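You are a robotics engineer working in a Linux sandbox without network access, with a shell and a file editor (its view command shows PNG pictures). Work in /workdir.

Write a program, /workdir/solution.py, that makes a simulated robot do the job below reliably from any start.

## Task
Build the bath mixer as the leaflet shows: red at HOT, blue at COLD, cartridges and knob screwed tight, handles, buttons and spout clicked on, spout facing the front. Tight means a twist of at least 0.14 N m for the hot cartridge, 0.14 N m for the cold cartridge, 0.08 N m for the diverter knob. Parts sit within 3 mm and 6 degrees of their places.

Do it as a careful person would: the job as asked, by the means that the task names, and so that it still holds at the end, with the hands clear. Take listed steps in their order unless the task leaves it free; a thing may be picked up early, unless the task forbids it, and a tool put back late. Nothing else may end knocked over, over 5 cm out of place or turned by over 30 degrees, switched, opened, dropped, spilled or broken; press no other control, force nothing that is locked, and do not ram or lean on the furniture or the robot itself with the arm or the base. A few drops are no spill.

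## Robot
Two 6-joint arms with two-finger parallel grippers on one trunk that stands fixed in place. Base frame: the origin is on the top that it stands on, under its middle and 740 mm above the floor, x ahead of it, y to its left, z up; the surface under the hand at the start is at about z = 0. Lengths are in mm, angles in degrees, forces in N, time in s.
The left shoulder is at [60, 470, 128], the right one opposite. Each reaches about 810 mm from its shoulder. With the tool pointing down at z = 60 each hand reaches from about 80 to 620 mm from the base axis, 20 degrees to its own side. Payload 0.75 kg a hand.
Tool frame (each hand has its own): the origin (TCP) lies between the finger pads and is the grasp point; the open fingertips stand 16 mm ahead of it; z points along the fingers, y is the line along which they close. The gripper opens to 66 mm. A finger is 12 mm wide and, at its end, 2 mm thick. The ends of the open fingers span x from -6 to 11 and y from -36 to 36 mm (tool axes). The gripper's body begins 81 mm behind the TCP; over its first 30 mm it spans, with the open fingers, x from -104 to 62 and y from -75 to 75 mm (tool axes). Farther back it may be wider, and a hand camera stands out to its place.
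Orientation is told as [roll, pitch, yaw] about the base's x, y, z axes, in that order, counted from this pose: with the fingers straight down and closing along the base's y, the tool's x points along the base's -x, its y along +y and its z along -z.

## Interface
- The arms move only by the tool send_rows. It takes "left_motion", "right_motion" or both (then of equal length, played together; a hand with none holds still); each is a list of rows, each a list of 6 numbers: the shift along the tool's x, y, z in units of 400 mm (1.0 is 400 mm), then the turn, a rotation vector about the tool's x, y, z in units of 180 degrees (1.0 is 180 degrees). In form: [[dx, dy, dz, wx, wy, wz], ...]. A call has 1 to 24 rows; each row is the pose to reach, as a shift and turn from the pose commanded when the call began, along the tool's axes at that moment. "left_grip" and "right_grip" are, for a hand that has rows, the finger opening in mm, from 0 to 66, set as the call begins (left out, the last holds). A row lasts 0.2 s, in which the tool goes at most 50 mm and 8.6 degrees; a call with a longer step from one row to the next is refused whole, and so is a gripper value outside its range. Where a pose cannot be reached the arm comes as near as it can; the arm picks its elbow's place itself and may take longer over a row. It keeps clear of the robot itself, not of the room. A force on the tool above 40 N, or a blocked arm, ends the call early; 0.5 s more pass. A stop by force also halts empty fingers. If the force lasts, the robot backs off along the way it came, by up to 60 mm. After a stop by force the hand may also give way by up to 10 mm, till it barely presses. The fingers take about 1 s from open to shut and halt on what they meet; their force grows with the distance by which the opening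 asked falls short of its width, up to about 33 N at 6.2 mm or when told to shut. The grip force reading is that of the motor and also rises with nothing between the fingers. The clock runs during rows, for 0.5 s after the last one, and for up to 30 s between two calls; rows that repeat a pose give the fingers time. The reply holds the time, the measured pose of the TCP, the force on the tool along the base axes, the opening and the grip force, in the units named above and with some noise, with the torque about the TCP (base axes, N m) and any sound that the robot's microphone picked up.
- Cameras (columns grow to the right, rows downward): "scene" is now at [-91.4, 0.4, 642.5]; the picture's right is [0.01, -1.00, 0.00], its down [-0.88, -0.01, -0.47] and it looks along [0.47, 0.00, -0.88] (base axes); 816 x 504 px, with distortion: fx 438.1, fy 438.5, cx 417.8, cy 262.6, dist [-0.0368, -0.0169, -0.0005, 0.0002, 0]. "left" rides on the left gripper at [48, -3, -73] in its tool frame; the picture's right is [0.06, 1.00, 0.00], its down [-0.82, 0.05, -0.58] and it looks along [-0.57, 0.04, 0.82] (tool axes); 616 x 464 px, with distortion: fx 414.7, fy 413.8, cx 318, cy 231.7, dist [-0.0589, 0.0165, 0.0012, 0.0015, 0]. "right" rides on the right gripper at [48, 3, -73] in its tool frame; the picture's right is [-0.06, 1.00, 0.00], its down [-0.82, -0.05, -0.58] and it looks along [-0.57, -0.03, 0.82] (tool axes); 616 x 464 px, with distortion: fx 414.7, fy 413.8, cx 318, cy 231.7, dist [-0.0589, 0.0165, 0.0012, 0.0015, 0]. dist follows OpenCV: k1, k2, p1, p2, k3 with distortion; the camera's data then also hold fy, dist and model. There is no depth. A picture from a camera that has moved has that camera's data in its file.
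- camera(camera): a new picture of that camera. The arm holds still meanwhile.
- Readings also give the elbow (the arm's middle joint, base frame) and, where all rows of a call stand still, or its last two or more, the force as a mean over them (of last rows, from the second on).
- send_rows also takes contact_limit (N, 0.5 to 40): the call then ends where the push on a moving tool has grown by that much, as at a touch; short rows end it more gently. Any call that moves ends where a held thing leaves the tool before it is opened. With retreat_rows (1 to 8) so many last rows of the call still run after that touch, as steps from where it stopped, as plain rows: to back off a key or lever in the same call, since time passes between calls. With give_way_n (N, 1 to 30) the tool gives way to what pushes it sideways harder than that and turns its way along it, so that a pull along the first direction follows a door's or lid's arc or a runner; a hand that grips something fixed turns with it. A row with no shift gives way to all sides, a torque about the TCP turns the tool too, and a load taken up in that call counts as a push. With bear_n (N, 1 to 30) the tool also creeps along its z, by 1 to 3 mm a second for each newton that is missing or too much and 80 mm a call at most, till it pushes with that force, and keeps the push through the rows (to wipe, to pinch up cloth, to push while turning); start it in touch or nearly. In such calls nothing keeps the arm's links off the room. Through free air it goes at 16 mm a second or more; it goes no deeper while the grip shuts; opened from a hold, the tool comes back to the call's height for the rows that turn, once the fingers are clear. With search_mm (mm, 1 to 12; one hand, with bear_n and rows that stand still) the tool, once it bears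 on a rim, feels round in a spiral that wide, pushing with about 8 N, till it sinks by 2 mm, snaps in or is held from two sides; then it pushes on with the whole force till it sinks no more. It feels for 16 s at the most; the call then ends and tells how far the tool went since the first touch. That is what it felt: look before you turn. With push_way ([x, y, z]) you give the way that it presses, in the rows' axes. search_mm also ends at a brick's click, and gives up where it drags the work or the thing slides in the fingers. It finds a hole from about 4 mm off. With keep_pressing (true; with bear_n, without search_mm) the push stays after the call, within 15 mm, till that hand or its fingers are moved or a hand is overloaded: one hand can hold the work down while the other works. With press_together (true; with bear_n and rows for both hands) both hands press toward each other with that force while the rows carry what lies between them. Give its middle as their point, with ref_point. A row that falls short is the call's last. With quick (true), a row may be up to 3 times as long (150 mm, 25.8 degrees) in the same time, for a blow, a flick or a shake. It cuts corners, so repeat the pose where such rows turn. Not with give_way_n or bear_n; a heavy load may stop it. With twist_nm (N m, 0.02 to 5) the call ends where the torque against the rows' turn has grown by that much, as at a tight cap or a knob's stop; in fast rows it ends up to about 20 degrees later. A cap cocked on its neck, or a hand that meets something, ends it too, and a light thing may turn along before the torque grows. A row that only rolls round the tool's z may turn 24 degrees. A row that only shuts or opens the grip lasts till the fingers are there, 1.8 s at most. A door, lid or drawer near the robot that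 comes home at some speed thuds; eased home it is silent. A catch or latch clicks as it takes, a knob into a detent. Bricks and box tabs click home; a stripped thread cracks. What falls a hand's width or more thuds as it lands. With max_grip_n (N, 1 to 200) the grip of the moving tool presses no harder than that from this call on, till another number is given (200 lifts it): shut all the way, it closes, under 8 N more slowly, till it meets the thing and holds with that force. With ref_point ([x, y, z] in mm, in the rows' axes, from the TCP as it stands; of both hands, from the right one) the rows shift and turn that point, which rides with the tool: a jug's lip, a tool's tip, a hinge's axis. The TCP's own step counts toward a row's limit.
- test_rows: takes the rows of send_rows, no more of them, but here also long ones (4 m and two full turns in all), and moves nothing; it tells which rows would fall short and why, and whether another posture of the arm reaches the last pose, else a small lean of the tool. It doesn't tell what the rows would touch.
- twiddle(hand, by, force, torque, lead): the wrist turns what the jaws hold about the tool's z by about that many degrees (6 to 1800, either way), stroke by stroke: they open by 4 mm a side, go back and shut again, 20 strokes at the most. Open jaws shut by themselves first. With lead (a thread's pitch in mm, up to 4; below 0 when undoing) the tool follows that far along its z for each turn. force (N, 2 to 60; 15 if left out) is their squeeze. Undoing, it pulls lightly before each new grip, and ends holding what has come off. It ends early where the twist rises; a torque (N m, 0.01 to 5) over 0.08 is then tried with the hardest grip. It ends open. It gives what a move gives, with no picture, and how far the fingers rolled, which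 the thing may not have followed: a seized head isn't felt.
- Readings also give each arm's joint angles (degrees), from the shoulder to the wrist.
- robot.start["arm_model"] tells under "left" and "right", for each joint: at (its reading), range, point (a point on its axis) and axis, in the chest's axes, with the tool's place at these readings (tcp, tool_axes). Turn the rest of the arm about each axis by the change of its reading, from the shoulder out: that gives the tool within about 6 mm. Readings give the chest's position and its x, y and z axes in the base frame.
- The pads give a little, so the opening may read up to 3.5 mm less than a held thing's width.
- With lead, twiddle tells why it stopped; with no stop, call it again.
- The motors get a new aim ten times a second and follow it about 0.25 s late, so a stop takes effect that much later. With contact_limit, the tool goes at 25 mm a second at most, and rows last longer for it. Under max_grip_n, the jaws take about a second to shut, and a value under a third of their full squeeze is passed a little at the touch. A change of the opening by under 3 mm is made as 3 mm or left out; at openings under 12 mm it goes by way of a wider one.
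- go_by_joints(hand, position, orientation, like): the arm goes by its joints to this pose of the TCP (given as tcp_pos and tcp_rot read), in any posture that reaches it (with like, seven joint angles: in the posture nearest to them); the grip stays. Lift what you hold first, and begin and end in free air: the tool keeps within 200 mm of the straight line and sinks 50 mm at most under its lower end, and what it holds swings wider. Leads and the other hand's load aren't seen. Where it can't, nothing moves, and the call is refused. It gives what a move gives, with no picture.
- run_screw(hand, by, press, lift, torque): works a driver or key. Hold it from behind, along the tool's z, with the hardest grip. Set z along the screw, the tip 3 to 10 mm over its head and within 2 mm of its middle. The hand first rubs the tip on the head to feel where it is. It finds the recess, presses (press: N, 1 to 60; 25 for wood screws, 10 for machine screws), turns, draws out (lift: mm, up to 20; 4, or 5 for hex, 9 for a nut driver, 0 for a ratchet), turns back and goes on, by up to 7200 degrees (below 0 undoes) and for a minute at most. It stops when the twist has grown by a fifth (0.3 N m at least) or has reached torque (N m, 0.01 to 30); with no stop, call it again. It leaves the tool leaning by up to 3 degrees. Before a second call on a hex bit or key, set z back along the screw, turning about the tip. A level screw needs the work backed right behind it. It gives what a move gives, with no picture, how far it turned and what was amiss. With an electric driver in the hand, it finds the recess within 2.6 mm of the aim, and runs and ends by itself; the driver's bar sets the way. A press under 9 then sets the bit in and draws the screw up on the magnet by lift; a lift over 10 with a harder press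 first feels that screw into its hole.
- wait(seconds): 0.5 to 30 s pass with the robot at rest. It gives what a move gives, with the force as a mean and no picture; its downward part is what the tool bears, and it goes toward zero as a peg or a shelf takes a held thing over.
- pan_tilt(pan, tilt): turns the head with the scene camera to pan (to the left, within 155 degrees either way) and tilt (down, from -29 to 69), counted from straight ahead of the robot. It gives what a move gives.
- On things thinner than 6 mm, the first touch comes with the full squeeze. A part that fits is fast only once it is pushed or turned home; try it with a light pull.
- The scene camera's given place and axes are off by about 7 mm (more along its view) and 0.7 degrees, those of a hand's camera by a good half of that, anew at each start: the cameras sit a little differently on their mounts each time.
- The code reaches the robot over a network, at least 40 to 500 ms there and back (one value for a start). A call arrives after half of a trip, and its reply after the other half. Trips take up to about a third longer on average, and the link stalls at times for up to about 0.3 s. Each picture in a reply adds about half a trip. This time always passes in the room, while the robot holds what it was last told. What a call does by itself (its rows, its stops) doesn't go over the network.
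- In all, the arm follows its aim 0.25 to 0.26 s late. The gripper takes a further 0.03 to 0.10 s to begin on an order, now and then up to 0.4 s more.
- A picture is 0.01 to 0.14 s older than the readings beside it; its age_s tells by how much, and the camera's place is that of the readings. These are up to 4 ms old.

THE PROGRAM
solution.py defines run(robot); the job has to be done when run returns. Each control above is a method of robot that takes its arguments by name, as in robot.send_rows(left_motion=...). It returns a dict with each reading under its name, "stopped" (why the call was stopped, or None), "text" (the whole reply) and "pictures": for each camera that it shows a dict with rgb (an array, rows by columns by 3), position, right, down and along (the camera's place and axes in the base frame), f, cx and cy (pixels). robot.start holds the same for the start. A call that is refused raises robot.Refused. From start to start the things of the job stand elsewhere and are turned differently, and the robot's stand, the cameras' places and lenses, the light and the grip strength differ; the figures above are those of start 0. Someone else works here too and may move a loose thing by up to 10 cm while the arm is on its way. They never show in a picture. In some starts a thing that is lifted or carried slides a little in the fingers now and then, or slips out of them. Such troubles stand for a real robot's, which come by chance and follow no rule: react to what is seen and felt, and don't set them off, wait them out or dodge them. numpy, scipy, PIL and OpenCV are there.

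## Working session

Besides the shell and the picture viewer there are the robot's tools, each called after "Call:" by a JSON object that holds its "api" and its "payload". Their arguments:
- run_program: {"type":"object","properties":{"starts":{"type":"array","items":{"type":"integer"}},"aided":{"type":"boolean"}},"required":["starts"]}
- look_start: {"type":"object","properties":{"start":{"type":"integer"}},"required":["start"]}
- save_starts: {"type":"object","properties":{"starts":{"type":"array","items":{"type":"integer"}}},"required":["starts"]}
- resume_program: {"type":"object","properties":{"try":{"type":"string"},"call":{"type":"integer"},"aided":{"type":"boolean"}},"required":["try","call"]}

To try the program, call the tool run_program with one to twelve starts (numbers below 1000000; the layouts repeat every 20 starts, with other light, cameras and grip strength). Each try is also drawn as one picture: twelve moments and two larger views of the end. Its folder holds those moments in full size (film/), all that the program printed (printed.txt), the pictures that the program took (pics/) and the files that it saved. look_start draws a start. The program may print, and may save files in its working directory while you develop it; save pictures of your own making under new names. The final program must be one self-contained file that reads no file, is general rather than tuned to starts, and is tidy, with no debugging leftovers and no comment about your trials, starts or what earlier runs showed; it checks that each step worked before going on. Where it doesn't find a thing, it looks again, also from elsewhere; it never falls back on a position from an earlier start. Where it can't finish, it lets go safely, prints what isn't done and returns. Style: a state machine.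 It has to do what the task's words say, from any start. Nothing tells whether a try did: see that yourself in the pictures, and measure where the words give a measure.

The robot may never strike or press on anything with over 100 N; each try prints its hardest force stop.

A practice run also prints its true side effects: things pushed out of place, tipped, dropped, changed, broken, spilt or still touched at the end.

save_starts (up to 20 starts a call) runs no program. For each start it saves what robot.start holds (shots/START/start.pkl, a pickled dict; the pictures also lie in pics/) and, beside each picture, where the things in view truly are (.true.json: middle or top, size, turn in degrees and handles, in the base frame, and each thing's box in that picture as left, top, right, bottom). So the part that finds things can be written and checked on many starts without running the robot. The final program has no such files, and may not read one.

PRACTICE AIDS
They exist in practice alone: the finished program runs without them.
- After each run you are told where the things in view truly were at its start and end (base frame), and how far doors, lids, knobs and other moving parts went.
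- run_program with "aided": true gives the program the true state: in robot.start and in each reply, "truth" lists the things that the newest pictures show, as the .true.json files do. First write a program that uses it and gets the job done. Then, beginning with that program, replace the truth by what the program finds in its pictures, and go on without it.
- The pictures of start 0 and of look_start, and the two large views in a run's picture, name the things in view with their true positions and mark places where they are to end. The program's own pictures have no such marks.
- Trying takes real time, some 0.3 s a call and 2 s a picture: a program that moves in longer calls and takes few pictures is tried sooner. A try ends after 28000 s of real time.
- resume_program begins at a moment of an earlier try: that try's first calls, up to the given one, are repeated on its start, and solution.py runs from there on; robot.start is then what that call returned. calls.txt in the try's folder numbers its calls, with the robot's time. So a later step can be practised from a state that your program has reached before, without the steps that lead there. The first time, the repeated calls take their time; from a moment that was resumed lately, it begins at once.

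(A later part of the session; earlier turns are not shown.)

View /workdir/pics/ends_075.png

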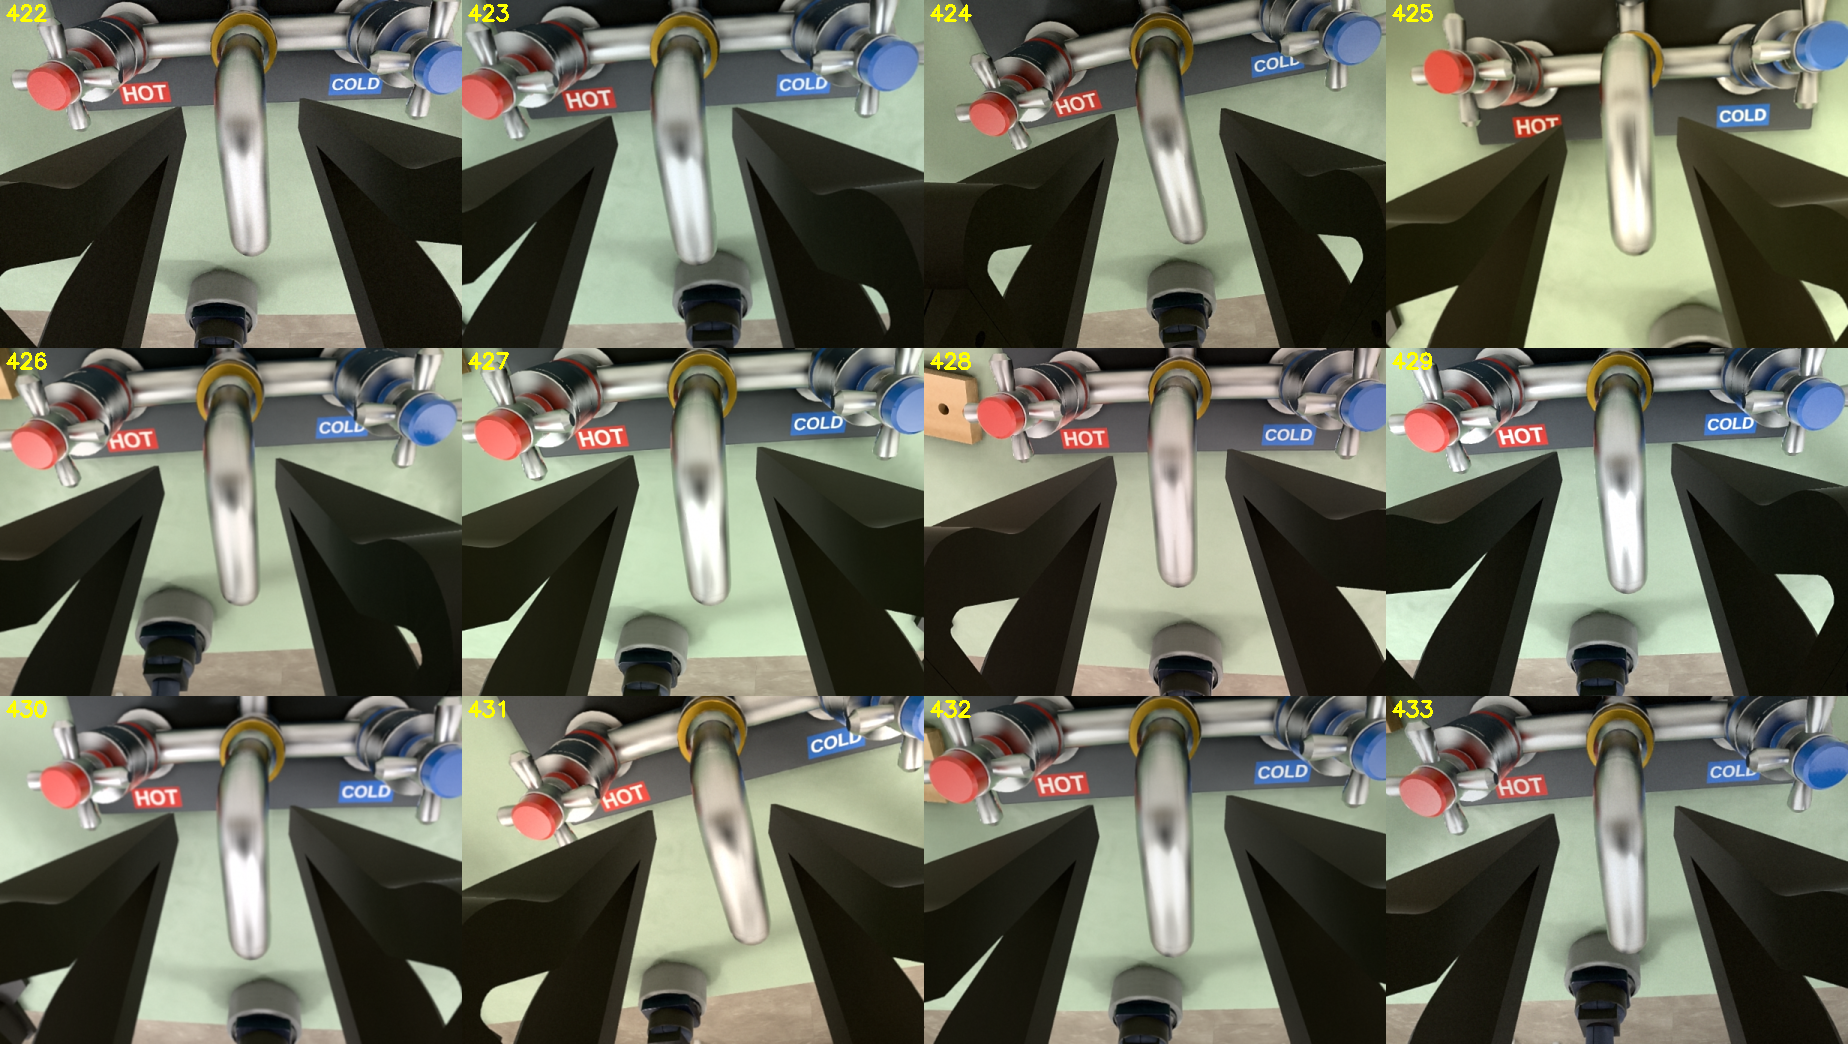

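View /workdir/pics/ends_073.png

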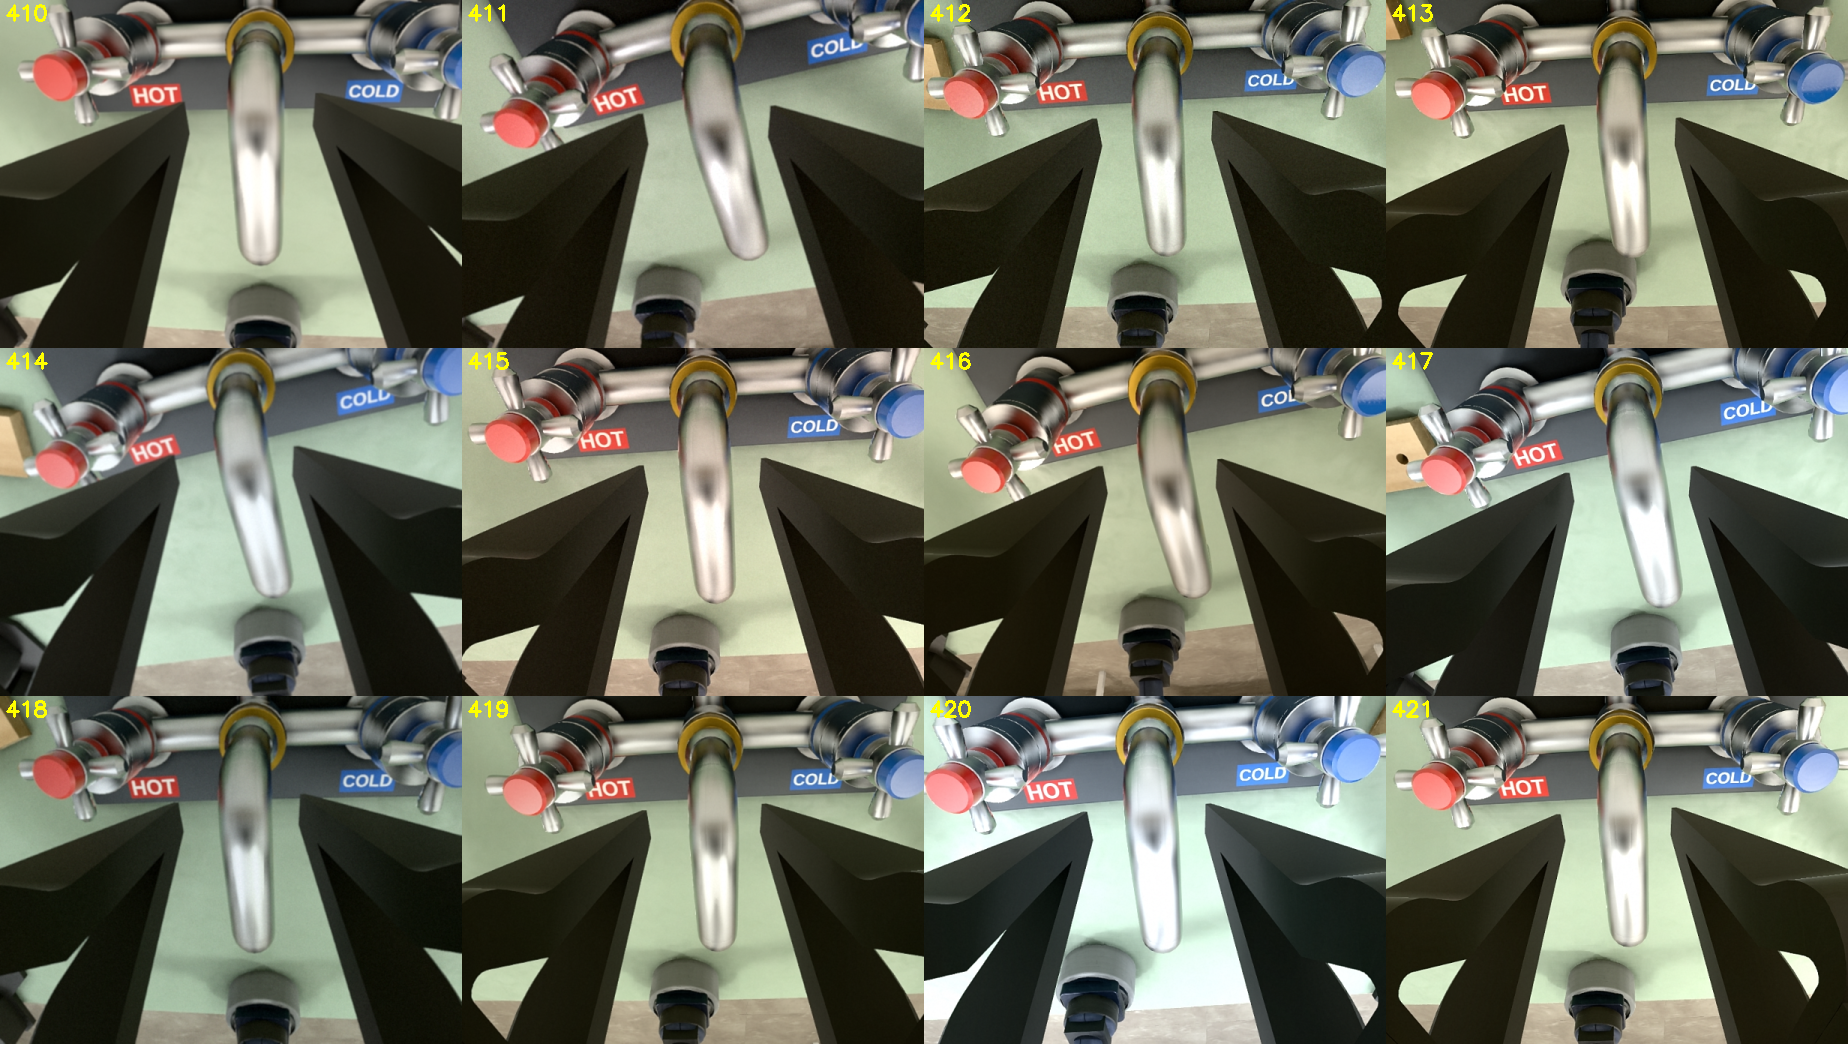

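```bash
cd /workdir; grep -H -v -E "mounted$" runs/073_*/printed.txt runs/075_*/printed.txt | sed -E 's#runs/07._start##; s#/printed.txt##' | grep -v "is built"; echo; cat runs/073_*/printed.txt runs/075_*/printed.txt | grep -c "is built"
```

```text
410:cold shroud: no grip: the hand was 9 mm off, the jaws 62 mm apart
411:hot valve seat: the part is not pressed home
411:hot valve seat: the part is not pressed home
411:hot valve seat: the part is not pressed home
413:hot cartridge: the part slipped out of the hand
413:cold shroud: the part is not as it was seen
413:spout: the part did not come along
414:hot cartridge: the part slipped out of the hand
414:cold cartridge: the part slipped out of the hand
415:cold button: no grip: the hand was 1 mm off, the jaws 0 mm apart
415:cold button: the part is not as it was seen
415:cold button: the part is not in sight
418:cold button: the part is not pressed home
419:collar: the part is not under the hand
419:collar: the part is not as it was seen
424:cold shroud: the part is not as it was seen
424:collar: the part slipped out of the hand
427:hot handle: the part is not under the hand
427:hot handle: the part is not as it was seen
427:spout: the spout does not go into its block
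429:cold shroud: the part is not under the hand
429:cold shroud: the part is not as it was seen
430:cold shroud: the part slipped out of the hand
430:cold shroud: the part had to be drawn clear
430:cold shroud: the part had to be drawn clear
431:hot shroud: the part is not under the hand
431:hot shroud: the part is not as it was seen
432:cold handle: the part is not as it was seen
432:cold button: the part is not pressed home
432:collar: the part slipped out of the hand
432:collar: the part is 5 mm aside, 1 mm high, 0 degrees askew
433:hot handle: the part is not under the hand
433:hot handle: the part is not as it was seen

24
```

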